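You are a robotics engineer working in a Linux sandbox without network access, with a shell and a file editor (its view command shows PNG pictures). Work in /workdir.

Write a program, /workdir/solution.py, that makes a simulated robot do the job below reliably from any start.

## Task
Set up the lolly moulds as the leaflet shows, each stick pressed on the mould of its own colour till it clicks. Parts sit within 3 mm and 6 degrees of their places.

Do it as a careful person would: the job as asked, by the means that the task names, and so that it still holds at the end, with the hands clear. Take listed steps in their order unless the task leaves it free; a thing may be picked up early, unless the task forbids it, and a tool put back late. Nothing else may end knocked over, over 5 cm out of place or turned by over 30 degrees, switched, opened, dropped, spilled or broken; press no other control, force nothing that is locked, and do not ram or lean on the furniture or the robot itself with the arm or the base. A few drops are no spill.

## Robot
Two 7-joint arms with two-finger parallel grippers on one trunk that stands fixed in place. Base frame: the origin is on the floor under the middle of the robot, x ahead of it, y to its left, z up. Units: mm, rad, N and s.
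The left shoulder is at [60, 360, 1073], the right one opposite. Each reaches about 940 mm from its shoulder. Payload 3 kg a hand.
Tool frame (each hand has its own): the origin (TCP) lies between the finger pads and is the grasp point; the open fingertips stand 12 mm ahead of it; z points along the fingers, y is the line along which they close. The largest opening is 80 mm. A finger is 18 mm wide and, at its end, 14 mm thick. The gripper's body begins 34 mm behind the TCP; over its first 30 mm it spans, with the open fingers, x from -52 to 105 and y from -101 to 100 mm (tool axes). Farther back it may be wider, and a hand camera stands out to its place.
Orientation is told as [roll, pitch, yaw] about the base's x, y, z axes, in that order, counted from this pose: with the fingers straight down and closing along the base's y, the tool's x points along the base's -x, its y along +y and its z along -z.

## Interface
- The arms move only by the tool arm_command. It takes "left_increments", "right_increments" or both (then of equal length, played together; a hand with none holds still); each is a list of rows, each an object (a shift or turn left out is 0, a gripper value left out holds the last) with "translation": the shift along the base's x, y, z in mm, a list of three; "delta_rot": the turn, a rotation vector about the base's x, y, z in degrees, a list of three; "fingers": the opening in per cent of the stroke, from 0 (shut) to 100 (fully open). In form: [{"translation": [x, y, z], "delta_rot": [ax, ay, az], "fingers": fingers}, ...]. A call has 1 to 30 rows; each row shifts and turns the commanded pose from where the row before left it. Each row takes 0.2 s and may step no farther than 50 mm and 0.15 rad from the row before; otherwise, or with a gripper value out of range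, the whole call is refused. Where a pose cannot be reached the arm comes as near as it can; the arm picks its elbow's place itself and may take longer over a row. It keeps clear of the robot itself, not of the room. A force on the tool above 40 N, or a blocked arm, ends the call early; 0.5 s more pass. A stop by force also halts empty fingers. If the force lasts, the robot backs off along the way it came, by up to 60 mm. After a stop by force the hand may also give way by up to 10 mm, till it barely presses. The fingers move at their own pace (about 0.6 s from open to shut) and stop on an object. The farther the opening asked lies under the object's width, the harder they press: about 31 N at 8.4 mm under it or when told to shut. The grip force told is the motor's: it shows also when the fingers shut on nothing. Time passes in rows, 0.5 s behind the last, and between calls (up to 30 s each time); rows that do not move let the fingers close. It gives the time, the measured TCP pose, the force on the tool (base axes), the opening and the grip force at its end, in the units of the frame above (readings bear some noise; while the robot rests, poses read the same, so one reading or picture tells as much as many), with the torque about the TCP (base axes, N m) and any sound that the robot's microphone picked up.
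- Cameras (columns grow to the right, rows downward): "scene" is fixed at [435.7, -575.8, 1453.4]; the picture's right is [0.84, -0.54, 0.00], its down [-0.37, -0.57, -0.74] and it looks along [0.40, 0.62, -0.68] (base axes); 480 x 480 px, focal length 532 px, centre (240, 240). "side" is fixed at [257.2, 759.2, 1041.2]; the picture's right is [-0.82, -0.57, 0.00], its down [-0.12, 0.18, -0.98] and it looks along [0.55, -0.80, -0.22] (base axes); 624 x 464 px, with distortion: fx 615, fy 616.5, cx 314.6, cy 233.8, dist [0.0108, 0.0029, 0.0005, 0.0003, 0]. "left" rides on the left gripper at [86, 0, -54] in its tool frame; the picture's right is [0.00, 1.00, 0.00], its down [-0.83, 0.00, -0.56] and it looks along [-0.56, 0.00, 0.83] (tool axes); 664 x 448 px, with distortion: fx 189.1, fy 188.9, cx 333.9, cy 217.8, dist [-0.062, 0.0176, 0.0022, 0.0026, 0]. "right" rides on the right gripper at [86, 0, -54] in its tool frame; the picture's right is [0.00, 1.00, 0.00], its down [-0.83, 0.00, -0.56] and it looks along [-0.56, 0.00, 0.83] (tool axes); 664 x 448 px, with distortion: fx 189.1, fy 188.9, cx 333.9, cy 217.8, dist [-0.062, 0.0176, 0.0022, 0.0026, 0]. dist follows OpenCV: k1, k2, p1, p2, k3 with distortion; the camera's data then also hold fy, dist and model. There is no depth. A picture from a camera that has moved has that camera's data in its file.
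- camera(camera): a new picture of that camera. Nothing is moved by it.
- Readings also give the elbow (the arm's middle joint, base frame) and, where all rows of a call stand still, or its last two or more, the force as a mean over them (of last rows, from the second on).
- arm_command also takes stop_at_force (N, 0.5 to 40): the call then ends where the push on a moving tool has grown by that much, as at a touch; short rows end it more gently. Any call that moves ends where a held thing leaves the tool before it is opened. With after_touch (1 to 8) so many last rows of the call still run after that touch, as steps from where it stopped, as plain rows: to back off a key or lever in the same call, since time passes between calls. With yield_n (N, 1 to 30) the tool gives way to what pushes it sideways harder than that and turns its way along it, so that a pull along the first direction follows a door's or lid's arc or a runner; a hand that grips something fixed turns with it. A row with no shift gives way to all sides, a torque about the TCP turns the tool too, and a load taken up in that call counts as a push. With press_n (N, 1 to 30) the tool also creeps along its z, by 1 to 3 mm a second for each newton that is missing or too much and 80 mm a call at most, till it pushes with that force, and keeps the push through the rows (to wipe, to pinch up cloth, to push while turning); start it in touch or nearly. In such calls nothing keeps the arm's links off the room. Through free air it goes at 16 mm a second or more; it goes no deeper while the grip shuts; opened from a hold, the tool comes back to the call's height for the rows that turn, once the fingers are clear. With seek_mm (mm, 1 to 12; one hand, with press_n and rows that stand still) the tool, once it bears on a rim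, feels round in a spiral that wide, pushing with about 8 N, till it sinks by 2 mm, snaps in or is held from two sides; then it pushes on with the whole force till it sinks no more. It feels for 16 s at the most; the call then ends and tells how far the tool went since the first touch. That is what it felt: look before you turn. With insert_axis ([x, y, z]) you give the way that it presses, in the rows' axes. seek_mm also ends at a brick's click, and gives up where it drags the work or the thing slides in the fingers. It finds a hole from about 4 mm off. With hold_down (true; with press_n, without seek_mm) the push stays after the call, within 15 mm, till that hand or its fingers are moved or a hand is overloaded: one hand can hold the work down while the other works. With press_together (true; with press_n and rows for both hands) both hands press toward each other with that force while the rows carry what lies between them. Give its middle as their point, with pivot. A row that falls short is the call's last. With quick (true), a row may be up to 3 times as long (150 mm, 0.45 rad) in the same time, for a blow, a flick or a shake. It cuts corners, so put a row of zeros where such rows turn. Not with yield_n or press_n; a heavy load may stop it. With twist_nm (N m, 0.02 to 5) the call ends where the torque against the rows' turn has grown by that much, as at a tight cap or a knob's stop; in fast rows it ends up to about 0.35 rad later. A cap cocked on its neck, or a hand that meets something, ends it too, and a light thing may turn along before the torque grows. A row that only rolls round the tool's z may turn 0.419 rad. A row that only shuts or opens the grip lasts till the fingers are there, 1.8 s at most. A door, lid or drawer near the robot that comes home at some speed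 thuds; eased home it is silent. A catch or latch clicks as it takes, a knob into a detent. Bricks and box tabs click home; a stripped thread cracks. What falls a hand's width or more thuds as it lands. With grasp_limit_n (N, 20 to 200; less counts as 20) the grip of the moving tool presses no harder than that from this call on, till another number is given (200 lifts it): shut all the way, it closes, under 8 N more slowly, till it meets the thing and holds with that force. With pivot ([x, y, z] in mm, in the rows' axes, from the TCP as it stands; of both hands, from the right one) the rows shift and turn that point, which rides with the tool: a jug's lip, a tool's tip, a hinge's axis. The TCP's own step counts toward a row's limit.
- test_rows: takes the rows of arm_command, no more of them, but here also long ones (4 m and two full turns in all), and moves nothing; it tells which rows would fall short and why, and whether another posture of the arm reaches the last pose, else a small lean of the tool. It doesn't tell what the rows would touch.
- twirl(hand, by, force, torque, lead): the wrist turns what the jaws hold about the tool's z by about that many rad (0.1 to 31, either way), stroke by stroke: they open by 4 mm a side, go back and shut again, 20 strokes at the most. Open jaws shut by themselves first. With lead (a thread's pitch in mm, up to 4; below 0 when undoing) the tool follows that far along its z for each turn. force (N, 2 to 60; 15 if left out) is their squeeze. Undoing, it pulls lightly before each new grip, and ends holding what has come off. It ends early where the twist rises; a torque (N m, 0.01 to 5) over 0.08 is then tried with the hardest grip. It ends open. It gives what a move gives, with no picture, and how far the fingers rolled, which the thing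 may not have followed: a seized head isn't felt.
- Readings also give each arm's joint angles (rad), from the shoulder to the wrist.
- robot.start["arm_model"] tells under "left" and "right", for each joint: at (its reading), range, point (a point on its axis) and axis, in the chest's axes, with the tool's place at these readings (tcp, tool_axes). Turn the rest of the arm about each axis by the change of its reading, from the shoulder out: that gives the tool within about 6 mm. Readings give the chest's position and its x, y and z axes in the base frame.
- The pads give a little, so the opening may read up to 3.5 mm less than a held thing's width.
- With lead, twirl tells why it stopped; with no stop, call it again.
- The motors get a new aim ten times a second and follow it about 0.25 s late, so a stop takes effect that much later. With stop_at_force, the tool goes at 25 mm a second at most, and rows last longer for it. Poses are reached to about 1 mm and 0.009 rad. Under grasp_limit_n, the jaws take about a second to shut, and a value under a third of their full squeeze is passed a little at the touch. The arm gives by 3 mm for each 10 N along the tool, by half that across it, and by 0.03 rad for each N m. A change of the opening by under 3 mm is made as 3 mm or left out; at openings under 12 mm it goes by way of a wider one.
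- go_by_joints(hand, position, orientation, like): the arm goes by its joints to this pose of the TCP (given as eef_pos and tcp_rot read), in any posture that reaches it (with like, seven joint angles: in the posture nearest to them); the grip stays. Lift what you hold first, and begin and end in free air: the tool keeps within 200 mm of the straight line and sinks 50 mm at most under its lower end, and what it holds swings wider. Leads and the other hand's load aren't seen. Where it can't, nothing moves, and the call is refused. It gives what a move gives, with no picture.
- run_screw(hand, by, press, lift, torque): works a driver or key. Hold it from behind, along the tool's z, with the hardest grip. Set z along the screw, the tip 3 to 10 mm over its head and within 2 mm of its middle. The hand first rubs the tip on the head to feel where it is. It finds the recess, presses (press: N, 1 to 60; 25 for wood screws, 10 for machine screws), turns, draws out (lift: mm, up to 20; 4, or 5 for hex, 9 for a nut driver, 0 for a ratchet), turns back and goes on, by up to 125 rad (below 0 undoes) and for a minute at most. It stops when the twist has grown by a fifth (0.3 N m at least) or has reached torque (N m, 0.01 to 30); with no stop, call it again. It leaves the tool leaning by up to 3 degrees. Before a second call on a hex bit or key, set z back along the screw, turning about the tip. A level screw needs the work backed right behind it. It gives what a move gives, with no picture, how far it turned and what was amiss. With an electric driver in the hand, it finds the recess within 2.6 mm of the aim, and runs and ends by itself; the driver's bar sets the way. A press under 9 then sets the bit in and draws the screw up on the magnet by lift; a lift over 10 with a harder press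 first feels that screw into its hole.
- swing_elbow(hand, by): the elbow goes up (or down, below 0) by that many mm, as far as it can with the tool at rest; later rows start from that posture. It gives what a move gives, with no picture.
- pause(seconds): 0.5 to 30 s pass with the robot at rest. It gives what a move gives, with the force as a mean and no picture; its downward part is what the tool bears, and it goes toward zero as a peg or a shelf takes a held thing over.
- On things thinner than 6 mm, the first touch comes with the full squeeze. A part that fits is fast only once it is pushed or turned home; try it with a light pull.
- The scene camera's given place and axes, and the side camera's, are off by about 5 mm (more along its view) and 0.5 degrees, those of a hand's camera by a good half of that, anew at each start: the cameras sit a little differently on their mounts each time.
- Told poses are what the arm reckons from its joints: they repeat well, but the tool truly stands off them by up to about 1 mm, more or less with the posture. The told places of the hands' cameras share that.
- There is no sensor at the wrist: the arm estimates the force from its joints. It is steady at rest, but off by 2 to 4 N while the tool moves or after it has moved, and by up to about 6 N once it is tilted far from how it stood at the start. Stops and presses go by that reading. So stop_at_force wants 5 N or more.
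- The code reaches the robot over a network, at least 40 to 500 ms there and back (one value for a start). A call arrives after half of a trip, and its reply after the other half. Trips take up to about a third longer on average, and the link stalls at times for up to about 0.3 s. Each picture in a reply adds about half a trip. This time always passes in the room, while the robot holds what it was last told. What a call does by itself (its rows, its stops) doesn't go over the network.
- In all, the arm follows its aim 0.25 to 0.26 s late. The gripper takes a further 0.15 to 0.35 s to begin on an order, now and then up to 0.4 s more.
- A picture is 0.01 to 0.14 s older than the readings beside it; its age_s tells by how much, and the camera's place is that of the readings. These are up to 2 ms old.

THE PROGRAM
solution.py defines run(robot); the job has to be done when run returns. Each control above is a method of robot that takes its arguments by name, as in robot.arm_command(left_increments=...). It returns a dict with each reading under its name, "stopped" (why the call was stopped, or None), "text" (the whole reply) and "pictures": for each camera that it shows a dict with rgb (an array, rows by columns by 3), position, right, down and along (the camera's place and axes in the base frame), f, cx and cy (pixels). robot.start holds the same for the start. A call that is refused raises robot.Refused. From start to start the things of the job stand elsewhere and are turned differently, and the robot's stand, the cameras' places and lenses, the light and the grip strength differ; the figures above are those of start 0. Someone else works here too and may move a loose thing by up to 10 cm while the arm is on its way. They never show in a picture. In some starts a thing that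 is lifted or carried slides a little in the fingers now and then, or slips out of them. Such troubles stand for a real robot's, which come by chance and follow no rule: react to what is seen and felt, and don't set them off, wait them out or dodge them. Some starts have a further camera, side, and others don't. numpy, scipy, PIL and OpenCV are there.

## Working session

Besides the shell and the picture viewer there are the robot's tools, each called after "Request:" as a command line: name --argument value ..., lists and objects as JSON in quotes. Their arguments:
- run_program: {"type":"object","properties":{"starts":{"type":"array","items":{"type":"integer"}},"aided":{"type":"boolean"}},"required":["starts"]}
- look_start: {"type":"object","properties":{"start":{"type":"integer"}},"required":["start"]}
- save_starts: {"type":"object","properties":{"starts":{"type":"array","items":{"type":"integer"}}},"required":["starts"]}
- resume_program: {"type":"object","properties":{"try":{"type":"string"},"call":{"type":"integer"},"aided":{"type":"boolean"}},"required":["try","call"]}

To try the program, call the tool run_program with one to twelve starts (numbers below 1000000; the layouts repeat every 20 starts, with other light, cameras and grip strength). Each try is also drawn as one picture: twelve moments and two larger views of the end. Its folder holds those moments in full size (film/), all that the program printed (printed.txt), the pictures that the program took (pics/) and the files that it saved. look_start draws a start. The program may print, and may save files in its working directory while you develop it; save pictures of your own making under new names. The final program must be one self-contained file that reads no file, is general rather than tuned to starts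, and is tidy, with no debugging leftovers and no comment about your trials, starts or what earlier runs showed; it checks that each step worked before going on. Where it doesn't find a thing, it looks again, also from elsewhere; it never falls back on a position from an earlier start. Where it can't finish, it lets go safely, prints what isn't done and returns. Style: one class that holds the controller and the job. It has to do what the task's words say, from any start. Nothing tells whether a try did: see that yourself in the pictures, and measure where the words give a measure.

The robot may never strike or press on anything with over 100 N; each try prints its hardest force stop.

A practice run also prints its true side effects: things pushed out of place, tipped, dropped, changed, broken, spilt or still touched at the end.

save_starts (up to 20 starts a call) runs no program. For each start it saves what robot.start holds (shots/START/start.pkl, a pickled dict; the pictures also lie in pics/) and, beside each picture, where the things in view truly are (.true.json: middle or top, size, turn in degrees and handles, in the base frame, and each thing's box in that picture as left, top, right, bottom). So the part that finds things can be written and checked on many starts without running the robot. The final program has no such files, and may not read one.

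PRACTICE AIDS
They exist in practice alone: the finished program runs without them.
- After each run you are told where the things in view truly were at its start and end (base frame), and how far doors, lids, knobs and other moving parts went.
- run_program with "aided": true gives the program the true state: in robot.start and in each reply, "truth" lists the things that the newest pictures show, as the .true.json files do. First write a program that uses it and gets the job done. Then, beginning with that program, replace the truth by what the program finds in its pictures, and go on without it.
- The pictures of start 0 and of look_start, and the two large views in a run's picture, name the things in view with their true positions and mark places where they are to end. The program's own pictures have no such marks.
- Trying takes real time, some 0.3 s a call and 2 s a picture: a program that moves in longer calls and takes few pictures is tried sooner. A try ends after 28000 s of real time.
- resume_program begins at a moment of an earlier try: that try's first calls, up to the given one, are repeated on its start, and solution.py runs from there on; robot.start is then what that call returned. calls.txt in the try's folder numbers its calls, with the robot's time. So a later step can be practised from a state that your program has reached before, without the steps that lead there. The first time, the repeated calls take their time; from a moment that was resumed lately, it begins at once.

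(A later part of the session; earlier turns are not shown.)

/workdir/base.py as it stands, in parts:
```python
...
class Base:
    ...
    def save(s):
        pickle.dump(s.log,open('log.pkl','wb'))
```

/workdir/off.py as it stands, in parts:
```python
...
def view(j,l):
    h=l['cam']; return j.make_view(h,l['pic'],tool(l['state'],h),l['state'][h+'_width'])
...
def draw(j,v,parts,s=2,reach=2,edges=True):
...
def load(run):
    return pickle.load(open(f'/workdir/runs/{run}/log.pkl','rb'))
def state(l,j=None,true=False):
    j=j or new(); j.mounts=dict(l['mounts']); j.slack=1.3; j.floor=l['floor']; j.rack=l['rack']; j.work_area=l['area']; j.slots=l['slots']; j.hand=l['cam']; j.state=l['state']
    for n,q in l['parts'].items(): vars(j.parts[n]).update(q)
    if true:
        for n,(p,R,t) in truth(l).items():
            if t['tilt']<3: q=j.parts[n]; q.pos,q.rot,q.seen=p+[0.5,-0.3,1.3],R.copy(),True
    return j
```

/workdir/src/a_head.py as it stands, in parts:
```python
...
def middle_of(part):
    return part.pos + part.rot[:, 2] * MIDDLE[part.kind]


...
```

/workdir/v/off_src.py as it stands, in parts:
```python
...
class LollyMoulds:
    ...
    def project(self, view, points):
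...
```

```bash
cd /workdir && cat src/e_job.py
```

```text
    # ------------------------------------------------------------------ planning

    def goal(self, part):
        """Where a part belongs, going by where the thing under it really is."""
        if part is self.plate:
            rot = self.stand.rot @ turn(UP * 180 * (part.rot[:, 0] @ self.stand.rot[:, 0] < 0))
            return self.stand.pos + PLATE_SEAT * UP, rot
        if part.kind == "stick":
            mould = self.support_of(part)
            pos, rot = self.goal(mould) if part.clicked else (mould.pos, mould.rot)
            return pos + MOULD_HEIGHT * rot[:, 2], np.eye(3)
        ahead = self.plate.rot @ turn(UP * 180 * (self.plate.rot[:, 0] @ self.stand.rot[:, 0] < 0))
        slot = [*self.slots[part.paint], MOULD_SEAT - PLATE_SEAT]
        return self.plate.pos + ahead @ slot, np.eye(3)

    def support_of(self, part):
        if part.kind == "stick":
            return self.parts[f"{part.paint} mould"]
        return self.stand if part is self.plate else self.plate

    def is_seated(self, part):
        """Whether a part sat in its seat when it was last measured."""
        pos, rot = self.goal(part)
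        off = part.pos - pos
        turned = np.linalg.norm(turn_of(part.rot @ rot.T)) if part is self.plate else lean_of(part)
        return bool(np.hypot(*off[:2]) < 3.5 and abs(off[2]) < 3.5 and turned < 5)

    def in_place(self, part):
        return part.seen and (part.clicked or part.kind != "stick") and self.is_seated(part)

    def free_spots(self, part, hand):
        """A few clear spots on the work top, among the things, that this hand reaches."""
        points = self.obstacles(part)[:, :2]
        spots = np.mgrid[ROOM[0, 0]:ROOM[1, 0]:15, ROOM[0, 1]:ROOM[1, 1]:15].reshape(2, -1).T
        spots = spots[[cv2.pointPolygonTest(self.work_area, tuple(s), True) > 15 for s in spots]]
        room = np.array([np.linalg.norm(points - spot, axis=1).min() for spot in spots])
        off_stand = abs((spots - self.stand.pos[:2]) @ self.stand.rot[:2, :2]) > [67, 112]
        far = np.linalg.norm(spots - SHOULDER[hand][:2], axis=1)
        merit = np.minimum(room, 90) - 0.05 * np.linalg.norm(spots - part.pos[:2], axis=1)
        for fallen in self.steps():
            if fallen.seen and fallen is not part and lean_of(fallen) > 40:
                merit -= np.maximum(160 - np.linalg.norm(spots - fallen.pos[:2], axis=1), 0)
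        merit[(room < 40) | (far > 770) | ~off_stand.any(1)] = -np.inf
        chosen = []
        while len(chosen) < 3 and np.isfinite(merit.max(initial=-np.inf)):
            chosen.append(np.r_[spots[merit.argmax()], self.floor])
            merit[np.linalg.norm(spots - chosen[-1][:2], axis=1) < 50] = -np.inf
        return chosen

    def resting_poses(self, part, hand, purpose):
        """The poses that a part could be put in for one of the purposes."""
        if purpose == "goal":
            return [self.goal(part)]
        poses = []
        if part is self.plate:
            return poses
        if purpose == "upright" and part.kind == "stick":  # with its stem in its mould or the rack
            holes = [self.goal(part)[0]] if self.in_place(self.support_of(part)) else []
            if part.home is not None and np.linalg.norm(part.pos - part.home) > 5:
                holes.append(part.home)
            for hole in holes:
                towards = unit((SHOULDER[hand] - hole) * [1, 1, 0])
                for height, lean in ((20, 0), (28, 0), (26, 14)):
                    rot = turn(np.cross(UP, towards) * -lean)
                    poses.append((hole + height * UP + STEM_LENGTH * (rot[:, 2] - UP), rot))
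            return poses
        for spot in self.free_spots(part, hand):
            lying = 85 if part.kind == "mould" else 114
            lean = {"upright": 0, "lying": lying, "upside down": 180}[purpose]
            for around in (25, 0, 55) if purpose == "lying" else (0,):
                rot = turn(UP * (bearing(hand, spot) + SIDE[hand] * around)) @ turn([0, -lean, 0])
                pos = spot - MIDDLE[part.kind] * rot[:, 2] * [1, 1, 0]
                poses.append((pos - UP * (self.fine[part.kind].place @ rot[2]).min(), rot))
        return poses

    def plan_placing(self, held, purpose, poses, points):
        """The best (cost, tool pose) that brings a held part to one of the poses, or None."""
        part, hand = held.part, held.hand
        grip_lean = angle_between(held.rot[:, 2], -UP)
        if purpose in ("goal", "upright") and not held.by_top:
            return None
        if purpose == "goal" and grip_lean > (38 if part.kind == "stick" else 52):
            return None
        spins = turn(np.outer(np.arange(0, 360, 180 if part.kind in FLAT else 6), UP))
        options = []
        for rank, (pos, rot) in enumerate(poses):
            rots = rot @ spins @ held.rot.T
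            places = pos - rots @ held.pos
            costs = strain(hand, places, rots) + 3 * rank
            options += [(costs[k], places[k], rots[k]) for k in np.argsort(costs)[:20]]
        best = None
        for cost, pos, rot in sorted(options, key=lambda option: option[0]):
            if cost >= (best[0] if best else np.inf):
                break
            path = [(pos + UP * rise, rot) for rise in (0, 20, 45)]
            gap = self.clearance(hand, path, held.width + 12, points, self.floor - 2)
            cost += 2 * max(7 - gap, 0)
            if gap > 2.5 and (not best or cost < best[0]):
                best = cost, (pos, rot)
        return best

    @staticmethod
    def holds(part):
        """The ways in which the fingers fit a part, each with the tool poses all round its axis."""
        standing = lean_of(part) < 40 or part.kind in FLAT
        spins, axis = np.arange(0, 360, 180 if part.kind in FLAT else 8), part.rot[:, 2]
        leans, backs = ((22, 28, 34, 15, 8, 0, 42), [0]) if standing else (range(-180, 180, 8), (0, 4, 8))
        for lean, back, (height, width, opening, cost) in product(leans, backs, HOLDS[part.kind]):
            rots = part.rot @ tool_rot(spins, lean)
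            yield Record(places=part.pos + height * axis - back * rots[:, :, 2], rots=rots, width=width,
                         opening=opening, cost=cost + back + 0.3 * abs(lean - 22), squeeze=np.eye(3),
                         by_top=height > 21, style=(height, back, lean))
        if not standing:
            height, width, opening, radius, skews = END_HOLDS[part.kind]
            for roll, tip, yaw in product((-90, 90), skews, skews):
                square, squeeze = part.rot @ tool_rot(spins, 90, roll), turn([tip, 0, yaw])
                places = part.pos + height * axis - radius * square[:, :, 2] - 3 * square @ squeeze[:, 2]
                yield Record(places=places, rots=square @ squeeze, width=width, opening=opening,
                             cost=50 + 0.6 * (abs(tip) + abs(yaw)), squeeze=squeeze, by_top=False,
                             style=(roll, tip, yaw, "endwise"))

    def grasps(self, part):
        """All the grasps in an arm's range that keep off the part and the floor, cheapest first."""
        own, grasps = self.cloud(part), []
        floor = min(self.floor, own[:, 2].min())
        for hold in self.holds(part):
            places, rots, boxes = hold.places, hold.rots, hand_boxes(hold.opening)
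            lowest = (corners_of(boxes).reshape(-1, 3) @ rots[:, 2].T).min(0) + places[:, 2]
            usable = (rots[:, 2, 2] < -0.55) & (lowest > floor + 1.2)
            in_hand = (own - places[0]) @ rots[0] @ hold.squeeze.T
            if not usable.any() or gap_to_boxes(boxes, in_hand).min() < 1.2:
                continue
            for hand in SIDE:
                costs = hold.cost + strain(hand, places, rots)
                costs += 6 * (hand != self.hand) + 30 * abs(rots[:, 2, 1])
                for failed in part.failed_grasps:
                    costs += 25 * (np.linalg.norm(rots - failed, axis=(1, 2)) < 0.6)
                for k in np.flatnonzero(usable & np.isfinite(costs)):
                    along = lean_of(part) < 40 and part.kind not in FLAT
                    grasp = Record(**vars(hold), part=part, hand=hand, tool=(places[k], rots[k]))
                    grasp.away = part.rot[:, 2] if along else unit(UP - rots[k, 2, 1] * rots[k, :, 1])
                    grasp.pos = hold.squeeze @ rots[k].T @ (part.pos - places[k])
                    grasp.rot, grasp.cost = hold.squeeze @ rots[k].T @ part.rot, costs[k]
                    grasps.append(grasp)
        return sorted(grasps, key=lambda grasp: grasp.cost)

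    def room_for(self, grasp, points):
        """The gap to the points that a grasp and the way to it leave."""
        pos, rot = grasp.tool
        path = [(pos + rise * grasp.away, rot) for rise in (0, 15, 35, 70)]
        return self.clearance(grasp.hand, path, grasp.opening, points, self.floor - 12)

    def plan_grasp(self, part, purposes):
        """A grasp that is free and in reach and lets the part be put where it is of most use."""
        points, grasps, gaps = self.obstacles(part), self.grasps(part), {}
        for purpose in purposes:
            poses = {hand: self.resting_poses(part, hand, purpose) for hand in SIDE}
            placings, options = {}, []
            for number, grasp in enumerate(grasps):
                if len(options) >= 12 and grasp.cost > min(option[0] for option in options):
                    break
                if number not in gaps:
                    gaps[number] = self.room_for(grasp, points)
                if gaps[number] < 2:
                    continue
                key = grasp.hand, grasp.style
                if key not in placings or part is self.plate:
                    placings[key] = self.plan_placing(grasp, purpose, poses[grasp.hand], points)
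                if placings[key]:
                    cost = grasp.cost + placings[key][0] + 2 * max(9 - gaps[number], 0)
                    options.append((cost, grasp))
            for _, grasp in sorted(options, key=lambda option: option[0])[:25]:
                pos, rot = grasp.tool
                self.use(grasp.hand)
                if self.can_reach((pos + 75 * grasp.away, rot), grasp.tool):
                    grasp.purposes = purposes
                    return grasp
        return None

    def in_the_way(self, part):
        """The fewest loose things that have to go before a part can be taken."""
        loose = [p for p in self.steps() if p.seen and p is not part and not self.in_place(p)]
        fixed, clouds = self.obstacles(part, *loose), [self.cloud(other) for other in loose]
        options = [[other for other, cloud in zip(loose, clouds) if self.room_for(grasp, cloud) < 2]
                   for grasp in self.grasps(part)[::3] if self.room_for(grasp, fixed) > 3]
        return min(filter(None, options), key=len, default=[])

    def next_grasp(self):
        """What to take next: a part of the leaflet's first open step, or what is in its way."""
        for stage in self.stages():
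            due = [part for part in stage if part.seen and part.tries < MAX_TRIES
                   and not self.in_place(part)
                   and (part is self.plate or self.in_place(self.support_of(part)))]
            for part in sorted(due, key=lambda part: len(part.failed_grasps)):
                if grasp := self.plan_grasp(part, PURPOSES):
                    return grasp
            for other in (other for part in due for other in self.in_the_way(part)):
                if other.tries < MAX_TRIES and (grasp := self.plan_grasp(other, PURPOSES[1:])):
                    return grasp
        return None

    # ------------------------------------------------------------------ handling

    def take(self, grasp):
        """Go to a part and close on it. False if it is not where it was: then it is planned anew."""
        part, (pos, rot) = grasp.part, grasp.tool
        planned = Record(**vars(part))
        ahead = unit(rot[:, 0] * [1, 1, 0])
        for rise, back in ((75, 15), (30, 0), (0, 0)):
            shift = part.pos - planned.pos
            twist = part.rot @ planned.rot.T if part.kind in FLAT else np.eye(3)
            pose = (pos + shift + rise * grasp.away - back * ahead, twist @ rot)
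            if back:
                self.travel(pose, opening=grasp.opening)
            elif rise:
                self.move(pose, step=25)
            elif self.feel_towards(pose, 10, 9) > 4.5:
                raise RuntimeError(f"the hand met something on its way to the {part.name}")
            if not self.state["stopped"]:
                self.settle(pose, 2, 1.5)
            view = self.look()
            before = Record(**vars(part))
            part.seen = free = self.follow(part, view)
            if back:
                for other in self.parts.values():
                    near = other.seen and np.linalg.norm(other.pos - part.pos) < 190
                    if near and other is not part and not self.is_covered(other):
                        if not self.track(other, [view]) and other.due > 40:
                            self.follow(other, view)
                free = free and self.room_for(grasp, self.obstacles(part)) > 1
            turned = np.linalg.norm(turn_of(part.rot @ before.rot.T)) * (part.kind in FLAT)
            if not free or np.linalg.norm(part.pos - before.pos) > 3.5 or turned > 3:
                self.move((pose[0] + (75 - rise) * grasp.away, pose[1]), step=20)
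                return False
        self.grip(0)
        if not -4 < self.width() - grasp.width < 3:
            self.grip(grasp.opening)
            raise RuntimeError(f"the fingers did not close well on the {part.name}")
        pos, rot = grasp.origin = self.tool()
        into_hand = grasp.squeeze @ rot.T
        grasp.pos = np.where([1, 0, 1], into_hand @ (part.pos - pos), grasp.pos)  # the fingers centre it
        grasp.rot, grasp.width = into_hand @ part.rot, self.width()
        self.held = grasp
        return True

    def check_grip(self, view, noise=1.6):
        """Measure how the part sits in the fingers. True if it has clearly slid."""
        held, part = self.held, self.held.part
        pos, rot = view.tool

        def fit(down, sideways, tipping):
            trial = Record(**vars(part))
            trial.pos = part.pos - down * UP + sideways * unit(rot[:, 0] * [1, 1, 0])
            prior = (trial.pos, trial.rot, rot, (3, 1, 3, 0.15, tipping, 0.3))
            self.refine([trial], [view], [prior], (10, 7, 4, 3, 2, 2))
            return trial

        best = near = fit(0, 0, 0.3)
        for tipping in (0.3, 6):  # it has slid far, or turned, only if that fits much better
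            if best.support < 0.8:
                trials = [fit(down, sideways, tipping) for down in (-5, 0, 6, 12, 18)
                          for sideways in (-7, 0, 7)]
                trial = max(trials, key=self.credit)
                gain = trial.support - best.support
                if gain > max(0.12, 5 / max(trial.due, 1)) and trial.due > 0.6 * near.due:
                    best = trial
        if not self.confirmed(best):
            return False
        slid = best is not near or np.linalg.norm(best.pos - part.pos) > noise
        if slid:
            part.pos, part.rot = best.pos, best.rot
        else:
            part.pos = part.pos + 0.3 * (best.pos - part.pos)
        held.pos, held.rot = (part.pos - pos) @ rot, rot.T @ part.rot
        return slid

    def tool_for(self, pose, like):
        """The tool pose that brings the held part to a pose, turned as much like a given one as can be."""
        held = self.held
        rot = like @ held.rot
        if held.part.kind in FLAT:
            rot = min((pose[1] @ turn(UP * half) for half in (0, 180)),
                      key=lambda option: np.linalg.norm(option - rot))
        else:
            rot = turn(swing_between(rot[:, 2], pose[1][:, 2])) @ rot
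        rot = rot @ held.rot.T
        return pose[0] - rot @ held.pos, rot

    def let_go(self, rise=70):
        """Open the fingers just enough and draw the hand up and away from the part."""
        held, self.held = self.held, None
        pos, rot = self.tool()
        self.grip(held.width + 12)
        self.move((pos + 30 * UP, rot), (pos + rise * UP - 12 * unit(rot[:, 0] * [1, 1, 0]), rot), step=20)

    def carry(self):
        """Lift the held part and put it in its place, or else down where it can be taken better."""
        held, part = self.held, self.held.part
        pos, rot = self.tool()
        if self.mould_round(part) is self.support_of(part):
            return self.insert(rot)
        if self.feel_towards((pos + 12 * held.away, rot), 6, 22) > 4.5:
            raise RuntimeError(f"the {part.name} is caught")
        self.move((pos + 60 * held.away, rot), step=25)
        self.check_grip(self.look())
        points = self.obstacles(part)
        for purpose in held.purposes:
            poses = self.resting_poses(part, self.hand, purpose)
            while poses:
                plan = self.plan_placing(held, purpose, poses, points)
                if plan and self.can_reach((plan[1][0] + 50 * UP, plan[1][1]), plan[1]):
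                    return self.put_in_place(plan[1]) if purpose == "goal" else self.put_aside(plan[1])
                poses = poses[1:] if plan else []
        raise RuntimeError(f"the {part.name} cannot be put anywhere as it is held")

    def put_aside(self, pose):
        held, part = self.held, self.held.part
        rest = (pose[0] + pose[1] @ held.pos, pose[1] @ held.rot)
        self.reach((pose[0] + 35 * UP, pose[1]))
        if self.check_grip(self.look()):
            pose = self.tool_for(rest, pose[1])
            self.move((pose[0] + 30 * UP, pose[1]), step=15)
        self.feel_towards(pose, 6, 6)
        self.let_go()
        self.study(part)

    def put_in_place(self, pose):
        """From a little way off, measure the target and the held part in one picture; then go in."""
        part, below = self.held.part, self.support_of(self.held.part)
        back = {"plate": 105, "mould": 10, "stick": 20}[part.kind] * unit(pose[1][:, 0] * [1, 1, 0])
        points = self.obstacles(part)
        for rise in range(40, 200, 6):
            path = [(pose[0] + rise * UP - share * back, pose[1]) for share in (1, 0.5, 0)]
            if self.clearance(self.hand, path, self.width(), points, self.floor, self.held) > 13:
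                break
        self.reach(path[0])
        for _ in range(6):
            view = self.look()
            self.check_grip(view)
            before = below.pos
            if part.kind == "stick" and not self.track(self.plate, [view]) and not self.track(below, [view]):
                self.follow(self.plate, view)
            if not self.follow(below, view):
                below.seen = False
                raise RuntimeError(f"the {below.name} is not to be seen where it was")
            if np.linalg.norm(below.pos - before) < 3.5:
                break
            pose = self.tool_for(self.goal(part), pose[1])
            self.reach((pose[0] + rise * UP - back, pose[1]))
        pose = self.tool_for(self.goal(part), pose[1])
        self.move((pose[0] + rise * UP, pose[1]), step=25)
        self.insert(pose[1])

    def insert(self, like):
        """Hover just short of the fit, check the grip once more and lower the part till it sits."""
        part = self.held.part
        hover = {"plate": 22, "mould": 42, "stick": 22}[part.kind]
        for attempt in range(3):
            if self.mould_round(part):  # lifting the stick would lift the mould
                hover = np.clip(part.pos[2] - self.goal(part)[0][2] + 2, 2, 22)
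            for _ in range(4):
                pos, rot = self.tool_for(self.goal(part), like)
                self.move((pos + hover * UP, rot), step=15)
                self.settle((pos + hover * UP, rot), 0.45, 0.3)
                if not self.check_grip(self.look(), noise=1.0 if attempt else 2.3):
                    break
            pos, rot = self.tool_for(self.goal(part), like)
            if part.kind == "stick":
                clicked, home = self.press((pos, rot))
                seated = clicked or (home and (part.clicked or attempt > 0))
            else:
                self.move((pos - 6 * UP, rot), step=4, stop_at_force=7)
                seated = self.tool()[0][2] - pos[2] < 2.5
            if seated:
                break
        else:
            raise RuntimeError(f"the {part.name} does not go into its place")
        self.let_go()
        part.pos, part.rot = self.goal(part)
        part.clicked = part.kind == "stick"
        view = self.look()
        if part is not self.plate:
            self.track(self.plate, [view])
        self.check_seat(part, [view])

    def press(self, pose):
        """Push a stick down, harder and harder. Tells if it clicked and if it went all the way."""
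        force = f"{self.hand}_contact_force"
        idle, depth = self.state[force][2], 1.0
        free = self.move((pose[0] - depth * UP, pose[1]), step=3, stop_at_force=28)
        while free and not self.state.get("heard") and self.state[force][2] - idle < 28 and depth < 28:
            self.command([{"translation": [0, 0, -2.5]}])
            depth += 2.5
        clicked = any(sound in str(self.state.get("heard")) for sound in ("snap", "click"))
        height = self.tool()[0][2] - pose[0][2]
        if free:
            self.command([{"translation": [0, 0, max(height + depth, 0) / 2]}] * 2)
        return clicked, height < 1

    def check_seat(self, part, views):
        """See that a part sits where it should; in doubt, look at it closely."""
        if not (self.track(part, views, (3, 3, 1, 1, 1, 3)) and self.in_place(part)):
            self.study(part)
        if self.in_place(part):  # then it stands level, at its seat's height
            top = part.pos + MOULD_HEIGHT * (part.kind == "mould") * (part.rot[:, 2] - UP)
            part.pos = np.r_[top[:2], self.goal(part)[0][2]]
            part.rot = turn(swing_between(part.rot[:, 2], UP)) @ part.rot
        elif part.clicked and part.seen and not self.mould_round(part):
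            part.clicked = self.support_of(part).seen = False

    def make_safe(self):
        """Put a held part back where it came from, then raise the hand and draw it back."""
        for _ in range(2):
            try:
                if self.held and self.mould_round(self.held.part):
                    self.let_go()
                if self.held:
                    held, (pos, rot) = self.held, self.tool()
                    if np.linalg.norm(pos - held.origin[0]) > 15:
                        self.move((pos + 30 * UP, rot), step=15, stop_at_force=25)
                        self.reach((held.origin[0] + 55 * held.away, held.origin[1]))
                    self.feel_towards(held.origin, 5, 7)
                    self.let_go()
                if self.hand:
                    pos, rot = self.tool()
                    self.move((pos + UP * np.clip(self.floor + 150 - pos[2], 0, 90), rot), step=20)
                return self.park()
            except (RuntimeError, self.robot.Refused) as trouble:
                print(f"Trouble: {trouble}.")
        if self.held:
            self.let_go()

    # ------------------------------------------------------------------ the job

    def stages(self):
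        """The leaflet's steps: the plate, the back and the front row of moulds, then of sticks."""
        rows = list(self.slots)[:3], list(self.slots)[3:]
        return [[self.plate]] + [[self.parts[f"{colour} {kind}"] for colour in row]
                                 for kind in ("mould", "stick") for row in rows]

    def steps(self):
        return sum(self.stages(), [])

    def inspect(self):
        """Look the set over from three sides. True if all that was in place still is."""
        placed = [part for part in self.steps() if self.in_place(part)]
        self.use(self.hand or "left")
        views = [self.look_at(self.stand.pos + 70 * UP, look) for look in CLOSE_LOOKS]
        for part in placed:
            if not self.is_covered(part):
                self.check_seat(part, views)
        return all(self.in_place(part) for part in placed)

    def advance(self):
        """Find what has got lost, then move one part on. False when nothing more can be done."""
        grasp = None
        try:
            for part in reversed(self.parts.values()):
                if not part.seen and part.searches < 2:
                    self.find_again(part)
                    return True
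            grasp = self.next_grasp()
            if not grasp:
                return not self.inspect()
            grasp.part.tries += 1
            if self.take(grasp):
                self.carry()
        except (RuntimeError, self.robot.Refused) as trouble:
            print(f"Trouble: {trouble}.")
            self.make_safe()
            if grasp and grasp.part.seen:  # it was not a slip, so the grasp may be to blame
                grasp.part.failed_grasps.append(grasp.tool[1])
                grasp.part.seen = False
        return True

    def run(self):
        try:
            self.survey()
            self.read_leaflet()
            for _ in range(120):
                if not self.advance():
                    break
        except (RuntimeError, self.robot.Refused) as trouble:
            print(f"Trouble: {trouble}.")
        self.make_safe()
        left = [part.name for part in self.steps() if not self.in_place(part)]
        if left or not self.slots:
            print("Not done:", ", ".join(left) if self.slots else "the whole set")
        else:
            print("Done: the plate, six moulds and six sticks are in place.")


def run(robot):
    LollyMoulds(robot).run()
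```

```bash
cd /workdir && cat devtail.py h_drop.py off.py m1.py brief2.py ed.py
```

```text
# ---- development harness
import pickle, time, traceback
def true_pose(t):
    n=t['name']; c=np.array(t['centre'],float)
    if n=='holed lolly plate': return 'plate',c,14.0
    if 'lolly mould' in n and n.split()[0] in COLOURS: return n.replace('lolly ',''),c,33.0
    if 'lolly stick' in n: return n.replace('lolly ',''),c,-5.0
class Dev(LollyMoulds):
    def __init__(s,robot):
        super().__init__(robot); s.f=open('log.txt','w'); s.pics=[]; s.T={}; s.calls=0; s.t0=time.time()
    def say(s,*a): print(f"[{s.state['clock']:.0f}]",*a,file=s.f,flush=True)
    def err(s,p):
        if p.name=='stand': return f"stand {np.round(p.pos-[785,33,730],1)} yaw {turn_of(p.rot)[2]:.2f} s{p.support:.2f}/{p.due}"
        if p.name not in s.T: return f'{p.name} {p.pos.round(1)} lean {lean_of(p):.1f} s{p.support:.2f}/{p.due}'
        c,h,t=s.T[p.name]
        y=f" yaw {(turn_of(p.rot)[2]-t['yaw'])%180-90:.1f}" if p.kind=='plate' else ''
        return f"{p.name} {np.round(p.pos+h*p.rot[:,2]-c,1)} lean {lean_of(p):.1f}/{t['tilt']}{y} s{p.support:.2f}/{p.due}"
    def look(s):
        r=s.robot.camera(camera=s.hand); pic=r['pictures'][s.hand]
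        for t in r.get('truth',[]):
            q=true_pose(t)
            if q: s.T[q[0]]=(q[1],q[2],t)
        import copy
        s.pics.append(dict(cam=s.hand,pic=pic,state={k:v for k,v in s.state.items() if k not in('pictures','truth')},reply={'truth':r.get('truth',[])},tag='',parts=copy.deepcopy(s.parts),mounts=dict(s.mounts),floor=s.floor,rack=s.rack,area=s.work_area,slots=s.slots))
        return s.make_view(s.hand,pic,s.tool(),s.width())
    def command(s,rows,**k):
        try: return super().command(rows,**k)
        finally:
            if s.state['stopped'] or s.state.get('heard'): s.say('   cmd',s.state.get('heard'),str(s.state['stopped'])[:90],s.tool()[0],s.state[s.hand+'_contact_force'])
    def survey(s):
        super().survey(); s.say('mounts',{h:(m[0].round(1).tolist(),turn_of(m[1]).round(2).tolist()) for h,m in s.mounts.items()},'floor',round(s.floor,1))
        for p in s.parts.values(): s.say('  ',s.err(p),p.seen)
    def maps_in(s,v):
        r=super().maps_in(v); s.say('map',len(s.pics)-1,[''.join(c[0] for c in m) for m in r]); return r
    def plan_grasp(s,p,pu):
        t=time.time(); g=super().plan_grasp(p,pu)
        if not g: s.say('PLAN',p.name,p.pos.round(),f'lean {lean_of(p):.0f} NONE {time.time()-t:.1f}s'); return g
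        sw,ro=swing_and_roll(g.hand,*g.tool)
        s.say('PLAN',p.name,p.pos.round(),f'lean {lean_of(p):.0f}',pu[0],g.hand,[x if isinstance(x,str) else int(x) for x in g.style],'open',g.opening,f'roll {ro:.0f} tilt {np.linalg.norm(sw):.0f} {time.time()-t:.1f}s'); return g
    def in_the_way(s,p):
        t=time.time(); r=super().in_the_way(p); s.say('WAY',p.name,[q.name for q in r],f'{time.time()-t:.1f}s'); return r
    def find_again(s,p):
        super().find_again(p)
        if not p.seen: s.say('NOT FOUND',p.name)
    def follow(s,p,v):
        b=p.pos; r=super().follow(p,v); s.say('  follow',len(s.pics)-1,r,s.err(p),f'moved {np.linalg.norm(p.pos-b):.1f}'); return r
    def check_grip(s,v,**k):
        b=s.held.pos; r=super().check_grip(v,**k); s.say('  grip',len(s.pics)-1,s.err(s.held.part),f'{r} chg {np.linalg.norm(s.held.pos-b):.1f} {s.last}',s.held.pos.round(1),f'{angle_between(s.held.rot[:,2],-UP):.1f} w{s.width()}'); return r
    def confirmed(s,p):
        s.last=f'{p.support:.2f}/{p.due}'; return super().confirmed(p)
    def press(s,pose):
        r=super().press(pose); s.say('  press',r,(s.tool()[0]-pose[0]).round(1),s.state[s.hand+'_contact_force']); return r
    def park(s):
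        h=s.hand; t=s.state['clock']; super().park()
        if h: s.say('park',h,f"{s.state['clock']-t:.1f}s",s.state[h+'_joint angles'],s.state['text'][:40].replace('\n',' '))
    def check_seat(s,p,v):
        super().check_seat(p,v); s.say('  seat',len(s.pics)-1,s.in_place(p),s.err(p),'off',(p.pos-s.goal(p)[0]).round(1))
    def study(s,p):
        super().study(p); s.say('  study',len(s.pics)-1,p.seen,s.err(p),'lost:',[q.name for q in s.parts.values() if not q.seen])
    def put_aside(s,pose):
        s.say('ASIDE',pose[0].round(),np.round(np.r_[swing_and_roll(s.hand,*pose)])); super().put_aside(pose)
    def make_safe(s):
        s.say('SAFE',traceback.format_exc()[-200:].split('\n')[-2]); super().make_safe()
#HOOK
def run(robot):
    d=Dev(robot)
    try: d.run()
    finally:
        d.say('real',round(time.time()-d.t0),'pics',len(d.pics))
        for p in d.pics: p['parts']={n:vars(q) for n,q in p['parts'].items()}
        pickle.dump(d.pics,open('log.pkl','wb'))
    DROP=None
    def put_in_place(s,pose):
        if s.DROP is None:
            s.drng=np.random.default_rng(int(abs(s.robot.start['left_eef_pos'][0])*10)+1); names=[n for n in s.parts if n!='stand']
            st=s.drng.choice(names[7:],2,replace=False); s.gap=st[0]
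            s.DROP=set(s.drng.choice(names[1:7],2,replace=False))|set(st)|({'plate'} if s.drng.random()<.3 else set())
        s.armed=s.held.part.name in s.DROP; s.DROP.discard(s.held.part.name); super().put_in_place(pose)
    armed=False
    def rows_through(s,poses,step,ts):
        rows=super().rows_through(poses,step,ts)
        if s.armed and s.held and step==40:
            s.armed=False; k=int(s.drng.uniform(.1,1)*len(rows))
            if s.held.part.name==s.gap:
                rows=super().rows_through(poses,10,ts); k=int(np.abs(s.tool()[0][1]+np.cumsum([r['translation'][1] for r in rows])+107).argmin()); rows=rows[:k+1]+[{}]*2; k+=2
            rows=rows[:k+1]; rows[k]={**rows[k],'fingers':min(100,(s.width()+14)/.8)}; s.dropping=True; s.say('DROP',s.held.part.name,k)
        return rows
    dropping=False
    def move(s,*a,**k):
        try: r=super().move(*a,**k)
        except RuntimeError: s.dropping=False; raise
        if s.dropping:
            s.dropping=False; s.robot.pause(seconds=1); s.grip(0)
        return r
"""offline harness"""
import pickle,numpy as np,cv2,time
from vt import tool,save
def source():
    import glob
    return ''.join(open(f).read() for f in sorted(glob.glob('/workdir/src/[a-z]_*.py')))
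G={}; open('v/off_src.py','w').write(source()); exec(compile(source(),'v/off_src.py','exec'),G); globals().update({k:v for k,v in G.items() if not k.startswith('__')})
def new():
    return LollyMoulds(Record(start={}))
def view(j,l):
    h=l['cam']; return j.make_view(h,l['pic'],tool(l['state'],h),l['state'][h+'_width'])
def truth(l):
    T={}
    for t in l['reply'].get('truth',[]):
        n=t['name']; c=np.array(t['centre'],float)
        if n=='holed lolly plate': T['plate']=(c-[0,0,14],turn(UP*(t['yaw']+90)),t)
        elif 'lolly mould' in n and n.split()[0] in COLOURS: T[n.replace('lolly ','')]=(c-[0,0,33],np.eye(3),t)
        elif 'lolly stick' in n: T[n.replace('lolly ','')]=(c+[0,0,5.0],np.eye(3),t)
    T['stand']=(np.array([785,33,730.]),np.eye(3),{'tilt':0})
    return T
def settruth(j,l):
    for n,(p,R,t) in truth(l).items(): q=j.parts[n]; q.pos,q.rot,q.seen=p.copy(),R.copy(),True
def draw(j,v,parts,s=2,reach=2,edges=True):
    im=cv2.resize(v.picture['rgb'],None,fx=s,fy=s,interpolation=cv2.INTER_CUBIC)
    m=cv2.resize(v.clear,None,fx=s,fy=s); im[(m>0.2)&(m<0.8)]=(0,255,255)
    for q in parts:
        ch,cr=j.outline(q,v)
        if len(ch)<4: continue
        e=j.find_edges(q,v,ch,cr,reach); uv=j.project(v,j.fine[q.kind].place[ch]@q.rot.T+q.pos)
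        for a,n,o,w in zip(uv,e.normal,e.offset,e.weight):
            c=(0,255,0) if w>0.2 and abs(o)<1.2 else (255,0,255)
            cv2.circle(im,tuple(np.int32((a*s+(s-1)/2)*16)),16,c,-1,cv2.LINE_AA,4)
    return im
def up(q,s=(50,50,50,.02,.02,30)): return (q.pos.copy(),q.rot.copy(),np.eye(3),np.array(s,float))
def load(run):
    return pickle.load(open(f'/workdir/runs/{run}/log.pkl','rb'))
def state(l,j=None,true=False):
    j=j or new(); j.mounts=dict(l['mounts']); j.slack=1.3; j.floor=l['floor']; j.rack=l['rack']; j.work_area=l['area']; j.slots=l['slots']; j.hand=l['cam']; j.state=l['state']
    for n,q in l['parts'].items(): vars(j.parts[n]).update(q)
    if true:
        for n,(p,R,t) in truth(l).items():
            if t['tilt']<3: q=j.parts[n]; q.pos,q.rot,q.seen=p+[0.5,-0.3,1.3],R.copy(),True
    return j
import pickle,sys,numpy as np,cv2
from vt import *
L=pickle.load(open(sys.argv[1],'rb'))
idx=[int(a) for a in sys.argv[3:]]
ims=[L[i]['pic']['rgb'] for i in idx]
if len(ims)%2: ims.append(ims[0]*0)
save(sys.argv[2],np.vstack([np.hstack(ims[i:i+2]) for i in range(0,len(ims),2)]))
import sys,re
for r in sys.argv[1:]:
    print('=====',r); last=None
    for l in open(f'runs/{r}/log.txt'):
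        if re.search(r'DROP|SAFE|study|WAY|NOT F|real|ASIDE',l) or ('PLAN' in l and 'lean 0 goal' not in l) or ('seat' in l and 'False' in l):
            l=re.sub(r" lost: \[\]|RuntimeError: |['\[\],]",'',l.rstrip()); l=re.sub(r' +',' ',l)
            print(l[:150])
def sub(f,a,b):
    f={'A':'src/a_head.py','B':'src/b_arm.py','C':'src/c_vision.py','S':'src/d_search.py','J':'src/e_job.py','D':'devtail.py'}[f]
    s=open(f).read(); assert s.count(a)==1,(f,a,s.count(a)); open(f,'w').write(s.replace(a,b))
def between(f,a,z,b):
    """replace from the start of a up to (not including) z"""
    f={'A':'src/a_head.py','B':'src/b_arm.py','C':'src/c_vision.py','S':'src/d_search.py','J':'src/e_job.py','D':'devtail.py'}[f]
    s=open(f).read(); assert s.count(a)==1,(f,a,s.count(a)); i=s.index(a); k=s.index(z,i+len(a)); open(f,'w').write(s[:i]+b+s[k:])
```

```bash
cd /workdir && ls runs | tail -20; nproc; grep -n "" runs/016_start9/log.txt | sed -n '1,400p' | grep -v "TRACK" | awk 'length>0' | cut -c1-220 | sed -n '90,170p'
```

```text
009_start3
010_start2
010_start3
011_start2
011_start4
012_start17
012_start4
012_start8
012_start9
013_start5
013_start6
014_start0
015_start5
015_start6
015_start7
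015_start8
016_start10
016_start11
016_start12
016_start9
2
90:[331]   follow 70 True plate [-1.2  1.2  1. ] lean 0.0/0 yaw 0.1 s0.93/166 moved 1.0
91:[334]   grip 71 green mould [-0.9  0.7  0.7] lean 0.1/0 s0.90/78 False chg 0.2 0.89/92 [-22.   -0.2  53.3] 22.1 w37.9
92:[338]    cmd None stopped in row 12 (left hand): the force on the tool changed by as much as was asked; the  [747.4 -29.1 796.3] [-0.4, -0.6, 2.5]
93:[340]   seat 72 True green mould [-0.8  1.3  0.9] lean 0.0/0 s0.97/72 off [0.3 0.3 0. ]
94:[340] PLAN yellow mould [866. 225. 730.] lean 0 goal left [57, 0, 22] open 52 roll -177 tilt 22 1.0s
95:[344]   follow 73 True yellow mould [-1.1  0.9  0.4] lean 0.0/0 s1.00/94 moved 0.8
96:[345]   follow 74 True yellow mould [-0.8  0.4  0.4] lean 0.0/0 s1.00/94 moved 0.6
97:[347]   follow 75 True yellow mould [-1.   0.5  0.4] lean 0.0/0 s0.86/94 moved 0.2
98:[351]   grip 76 yellow mould [-1.   0.6  0.4] lean 0.1/0 s0.86/94 False chg 0.2 0.89/94 [-21.5   0.2  52.6] 22.2 w37.7
99:[351] DROP yellow mould 0
100:[355] SAFE RuntimeError: the yellow mould left the fingers
101:[359] park left 3.0s [-0.937, 0.347, 0.923, 2.053, -0.415, 0.648, -2.922] clock: 359.1 left_eef_pos: [690.1, 390.3
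102:[388]   study 82 True yellow mould [-1.3  0.5  0.4] lean 0.0/0 s0.92/266 lost: []
103:[388] PLAN yellow mould [869. 223. 730.] lean 0 goal left [57, 0, 22] open 52 roll -180 tilt 22 1.2s
104:[398]   follow 83 True yellow mould [-1.3  0.2  0.5] lean 0.0/0 s1.00/94 moved 0.3
105:[399]   follow 84 True yellow mould [-1.2  0.3  0.5] lean 0.0/0 s1.00/94 moved 0.2
106:[401]   follow 85 True yellow mould [-1.2 -0.1  0.5] lean 0.0/0 s0.89/94 moved 0.4
107:[405]   grip 86 yellow mould [-0.4  0.5  0.8] lean 0.1/0 s0.89/94 False chg 0.0 0.89/94 [-21.9  -0.   53. ] 22.1 w37.4
108:[407]   grip 87 yellow mould [-0.3  1.1  0.7] lean 0.2/0 s0.89/94 False chg 0.3 0.92/87 [-22.    0.2  53.1] 22.1 w37.4
109:[407]   follow 87 True plate [-2.   1.5  0.6] lean 0.0/0 yaw 0.2 s0.76/141 moved 1.8
110:[410]   grip 88 yellow mould [-1.   0.8 -0.2] lean 0.4/0 s0.89/94 False chg 0.1 0.90/77 [-22.    0.3  53.1] 22.1 w37.4
111:[414]    cmd None stopped in row 12 (left hand): the force on the tool changed by as much as was asked; the  [747.4  34.3 795.7] [0.3, -1.0, 0.5]
112:[417]   seat 89 True yellow mould [-1.6  1.   0.5] lean 0.0/0 s1.00/72 off [-1.  -0.7  0. ]
113:[417] PLAN red mould [866. 363. 731.] lean 0 goal left [57, 0, 28] open 52 roll -180 tilt 28 0.4s
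114:[420]   follow 90 True red mould [-1.2  0.9  0.6] lean 0.0/0 s1.00/94 moved 0.5
115:[421]   follow 91 True red mould [-1.2  0.6  0.6] lean 0.0/0 s1.00/73 moved 0.3
116:[423]   follow 92 True red mould [-0.9  0.5  0.6] lean 0.0/0 s0.95/64 moved 0.3
117:[426]   grip 93 red mould [-1.1  0.1 -0.1] lean 0.3/0 s0.95/64 False chg 0.2 0.89/73 [-27.5  -0.1  50.2] 28.3 w38.2
118:[429]   grip 94 red mould [-1.   1.2  0.5] lean 0.1/0 s0.95/64 False chg 0.1 0.89/85 [-27.6   0.   50.2] 28.3 w38.2
119:[429]   follow 94 True plate [-2.   1.6  0.4] lean 0.0/0 yaw -0.1 s0.83/130 moved 0.3
120:[432]   grip 95 red mould [-1.1  0.6 -0.1] lean 0.3/0 s0.95/64 False chg 0.1 0.87/76 [-27.5   0.1  50.2] 28.3 w38.2
121:[435]    cmd None stopped in row 12 (left hand): the force on the tool changed by as much as was asked; the  [747.8  97.9 795.4] [-0.1, -0.4, -1.0]
122:[438]   seat 96 True red mould [-1.   1.2  0.2] lean 0.0/0 s0.99/77 off [-0.6 -0.4  0. ]
123:[442] park left 3.9s [-1.009, 0.387, 1.004, 2.042, -0.501, 0.674, -2.861] clock: 441.6 left_eef_pos: [690.6, 390.7
124:[442] PLAN purple stick [ 713. -241.  781.] lean 0 goal right [22, 0, 22] open 34 roll -175 tilt 22 3.6s
125:[444]   follow 97 True purple stick [0.4 0.4 1.2] lean 0.0/0 s1.00/38 moved 5.8
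126:[446] PLAN purple stick [ 714. -247.  781.] lean 0 goal right [22, 0, 22] open 34 roll -183 tilt 22 0.9s
127:[447]   follow 98 True purple stick [0.1 0.7 1.2] lean 0.0/0 s1.00/38 moved 0.4
128:[448]   follow 99 True purple stick [0.  0.5 1.2] lean 0.0/0 s1.00/48 moved 0.2
129:[450]   follow 100 True purple stick [-0.   0.2  1.3] lean 0.0/0 s1.00/38 moved 0.4
130:[454]   grip 101 purple stick [0.5 0.6 0.7] lean 0.1/0 s1.00/38 False chg 0.2 0.97/34 [-7.4 -0.  20. ] 21.8 w17.5
131:[454] DROP purple stick 17
132:[461] SAFE RuntimeError: the purple stick left the fingers
133:[465] park right 3.2s [-0.279, 0.22, 0.234, 2.063, -0.054, 0.607, -3.164] clock: 465.2 left_eef_pos: [690.8, 390.3
134:[494]   study 107 True purple stick [1.2 0.6 0.7] lean 115.9/115 s0.95/237 lost: []
135:[494] PLAN purple stick [ 732. -100.  752.] lean 116 goal right [90, 0, 0, 'endwise'] open 28 roll -49 tilt 30 4.7s
136:[502]   follow 108 True purple stick [1.4 0.7 0.7] lean 115.6/115 s0.91/81 moved 0.2
137:[504]   follow 109 False purple stick [1.4 0.7 0.7] lean 115.6/115 s0.54/83 moved 0.0
138:[537]   study 115 True purple stick [1.2 0.8 1.1] lean 115.6/115 s0.95/234 lost: []
139:[537] PLAN purple stick [732. -99. 752.] lean 116 goal right [90, 0, 0, 'endwise'] open 28 roll -47 tilt 27 6.2s
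140:[546]   follow 116 True purple stick [1.1 0.6 1.1] lean 115.4/115 s0.96/79 moved 0.1
141:[547]   follow 117 True purple stick [0.6 0.2 1.1] lean 115.1/115 s0.68/80 moved 0.7
142:[549]   follow 118 False purple stick [0.6 0.2 1.1] lean 115.1/115 s0.21/76 moved 0.0
143:[582]   study 124 True purple stick [1.1 0.7 1.3] lean 115.8/115 s0.94/239 lost: []
144:[582] PLAN purple stick [732. -99. 752.] lean 116 goal right [90, 0, 0, 'endwise'] open 28 roll -48 tilt 29 4.9s
145:[590]   follow 125 True purple stick [1.1 0.4 1.3] lean 115.5/115 s0.94/79 moved 0.3
146:[592]   follow 126 False purple stick [1.1 0.4 1.3] lean 115.5/115 s0.57/84 moved 0.0
147:[625]   study 132 True purple stick [1.3 0.8 1.3] lean 115.9/115 s0.92/237 lost: []
148:[625] PLAN purple stick [732. -99. 752.] lean 116 goal right [90, 0, 0, 'endwise'] open 28 roll -48 tilt 29 5.1s
149:[633]   follow 133 True purple stick [1.5 0.8 1.3] lean 115.6/115 s0.97/76 moved 0.2
150:[634]   follow 134 True purple stick [0.5 0.5 1.3] lean 115.4/115 s0.65/79 moved 1.0
151:[636]   follow 135 False purple stick [0.5 0.5 1.3] lean 115.4/115 s0.16/79 moved 0.0
152:[669]   study 141 True purple stick [1.2 0.8 0.9] lean 115.6/115 s0.94/237 lost: []
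153:[669] PLAN purple stick [732. -99. 752.] lean 116 goal right [90, 0, 0, 'endwise'] open 28 roll -49 tilt 30 4.9s
154:[677]   follow 142 True purple stick [1.3 0.9 0.8] lean 115.2/115 s0.97/77 moved 0.1
155:[679]   follow 143 True purple stick [0.8 0.7 0.8] lean 115.1/115 s0.62/86 moved 0.5
156:[680]   follow 144 False purple stick [0.8 0.7 0.8] lean 115.1/115 s0.11/72 moved 0.0
157:[715]   study 150 True purple stick [1.3 0.8 0.9] lean 115.4/115 s0.97/229 lost: []
158:[715] PLAN purple stick [732. -99. 752.] lean 115 goal right [90, 0, 0, 'endwise'] open 28 roll -48 tilt 28 5.1s
159:[723]   follow 151 True purple stick [1.4 1.  0.9] lean 115.1/115 s0.97/79 moved 0.3
160:[724]   follow 152 True purple stick [0.7 0.2 0.8] lean 114.9/115 s0.61/84 moved 1.0
161:[726]   follow 153 False purple stick [0.7 0.2 0.8] lean 114.9/115 s0.15/81 moved 0.0
162:[759]   study 159 True purple stick [1.2 0.8 1.1] lean 115.7/115 s0.93/240 lost: []
163:[759] PLAN purple stick [732. -99. 752.] lean 116 goal right [90, 0, 0, 'endwise'] open 28 roll -47 tilt 28 4.8s
164:[767]   follow 160 True purple stick [1.4 0.9 1.1] lean 115.4/115 s0.91/82 moved 0.2
165:[768]   follow 161 True purple stick [0.9 0.3 1.1] lean 115.2/115 s0.75/87 moved 0.7
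166:[770]   follow 162 False purple stick [0.9 0.3 1.1] lean 115.2/115 s0.15/78 moved 0.0
167:[803]   study 168 True purple stick [1.3 0.8 1. ] lean 116.0/115 s0.92/240 lost: []
168:[803] PLAN purple stick [732. -99. 752.] lean 116 goal right [90, 0, 0, 'endwise'] open 28 roll -48 tilt 28 4.8s
169:[811]   follow 169 True purple stick [1.6 0.9 1. ] lean 115.6/115 s0.94/77 moved 0.4
170:[813]   follow 170 True purple stick [1.1 0.9 1. ] lean 115.3/115 s0.72/82 moved 0.5
```

```bash
cd /workdir && cat > t17.py <<'E'
from off import *
import sys
run=sys.argv[1]; name=sys.argv[2].replace('_',' '); idx=[int(a) for a in sys.argv[3:]]
L=load(run); ims=[]
for i in idx:
    j=state(L[i]); 
    for l in L[:12]: view(j,l)
    v=view(j,L[i]); q=j.parts[name]
    im=draw(j,v,[q],s=4)
    c=(j.project(v,middle_of(q)[None])[0]*4).astype(int); x=np.clip(c[0]-300,0,im.shape[1]-600); y=np.clip(c[1]-250,0,im.shape[0]-500)
    ims.append(im[y:y+500,x:x+600])
if len(ims)%2: ims.append(ims[0]*0)
save('v/a.png',np.vstack([np.hstack(ims[i:i+2]) for i in range(0,len(ims),2)]))
E
python t17.py 016_start9 purple_stick 116 117 118 107
```

```text
(no output)
```

View /workdir/v/a.png

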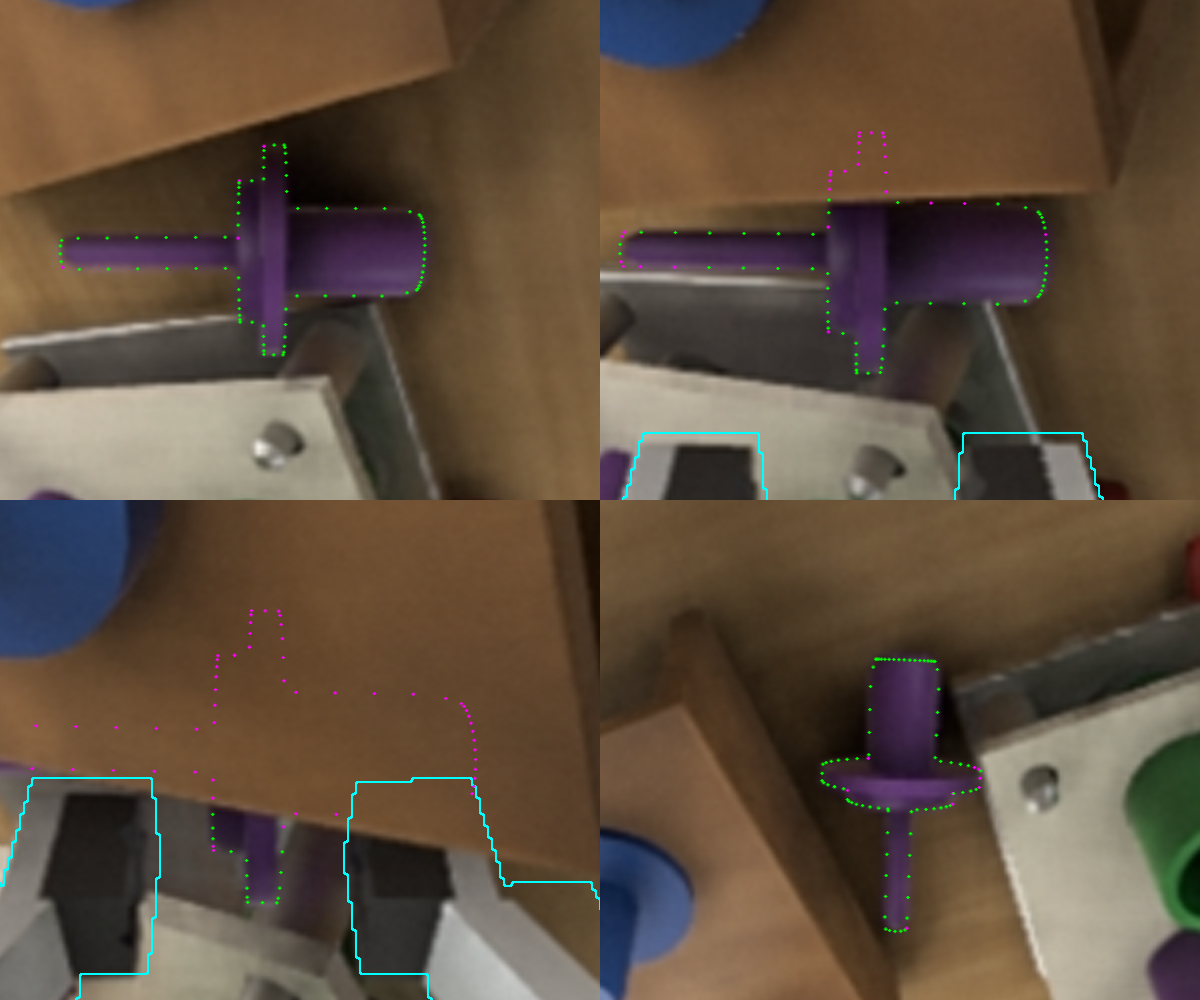

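```bash
cd /workdir && grep -n "red stick" runs/016_start10/log.txt | cut -c1-170 | sed -n '1,30p'; python t17.py 016_start10 red_stick 200 201 202 203
```

```text
15:[112]    red stick [0.4 0.9 0.2] lean 0.0/0 s1.00/351 True
134:[568]   follow 105 False red stick [0.5 0.9 0.2] lean 0.0/0 s0.45/42 moved 0.0
140:[619]   follow 114 False red stick [0.3 0.6 0.3] lean 0.0/0 s0.49/41 moved 0.0
245:[1039] PLAN red stick [ 796. -247.  780.] lean 0 goal right [22, 0, 22] open 34 roll -182 tilt 22 1.0s
246:[1044]   follow 193 True red stick [0.3 0.8 0.3] lean 0.0/0 s1.00/38 moved 0.5
247:[1045]   follow 194 True red stick [0.4 0.8 0.3] lean 0.0/0 s1.00/49 moved 0.1
248:[1048]   follow 195 True red stick [0.5 0.5 0.3] lean 0.0/0 s0.95/39 moved 0.3
249:[1052]   grip 196 red stick [ 0.6 -0.  -0.7] lean 0.1/0 s0.95/39 False chg 0.2 0.88/34 [-7.6 -0.2 20.6] 21.9 w17.6
251:[1055] SAFE RuntimeError: the red stick left the fingers
253:[1092]   study 202 True red stick [ 0.1  0.2 -0.1] lean 65.3/66 s0.71/207 lost: []
254:[1132]   study 208 True red stick [ 0.2  0.5 -0.4] lean 64.8/66 s0.69/198 lost: []
255:[1174]   study 214 True red stick [ 0.1  0.4 -0.4] lean 64.9/66 s0.69/199 lost: []
258:[1277]   study 229 True red stick [ 0.1  0.4 -0.1] lean 64.6/66 s0.72/209 lost: []
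259:[1277] PLAN red stick [ 798. -175.  779.] lean 65 goal right [22, 8, 60] open 34 roll 61 tilt 5 7.7s
260:[1287]   follow 230 True red stick [-0.1  0.3 -0.1] lean 64.6/66 s0.73/44 moved 0.3
261:[1288]   follow 231 False red stick [-0.1  0.3 -0.1] lean 64.6/66 s0.55/38 moved 0.0
262:[1328]   study 237 True red stick [ 0.1  0.7 -0.7] lean 63.5/66 s0.70/203 lost: []
263:[1368]   study 243 True red stick [ 0.1  0.5 -0.4] lean 64.3/66 s0.70/200 lost: []
264:[1408]   study 249 True red stick [ 0.1  0.8 -1.1] lean 63.4/66 s0.71/199 lost: []
265:[1447]   study 255 True red stick [ 0.1  0.5 -0.3] lean 64.5/66 s0.72/205 lost: []
266:[1447] PLAN red stick [ 798. -175.  779.] lean 65 goal right [22, 8, 60] open 34 roll 59 tilt 5 6.9s
267:[1456]   follow 256 True red stick [ 0.1 -0.1 -0.3] lean 64.5/66 s0.74/43 moved 0.5
268:[1458]   follow 257 False red stick [ 0.1 -0.1 -0.3] lean 64.5/66 s0.56/32 moved 0.0
269:[1498]   study 263 True red stick [ 0.3  0.3 -0.4] lean 64.8/66 s0.69/197 lost: []
270:[1538]   study 269 True red stick [ 0.2  0.2 -0.1] lean 65.1/66 s0.70/195 lost: []
271:[1578]   study 275 True red stick [ 0.2  0.3 -0.2] lean 64.6/66 s0.70/203 lost: []
272:[1616]   study 281 True red stick [-0.   0.6  0. ] lean 64.1/66 s0.70/209 lost: []
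275:[1730] PLAN red stick [ 798. -175.  779.] lean 64 goal right [22, 8, 52] open 34 roll 59 tilt 12 14.3s
276:[1740]   follow 297 True red stick [-0.1  0.3  0. ] lean 64.0/66 s0.73/45 moved 0.2
277:[1742]   follow 298 False red stick [-0.1  0.3  0. ] lean 64.0/66 s0.53/36 moved 0.0
```

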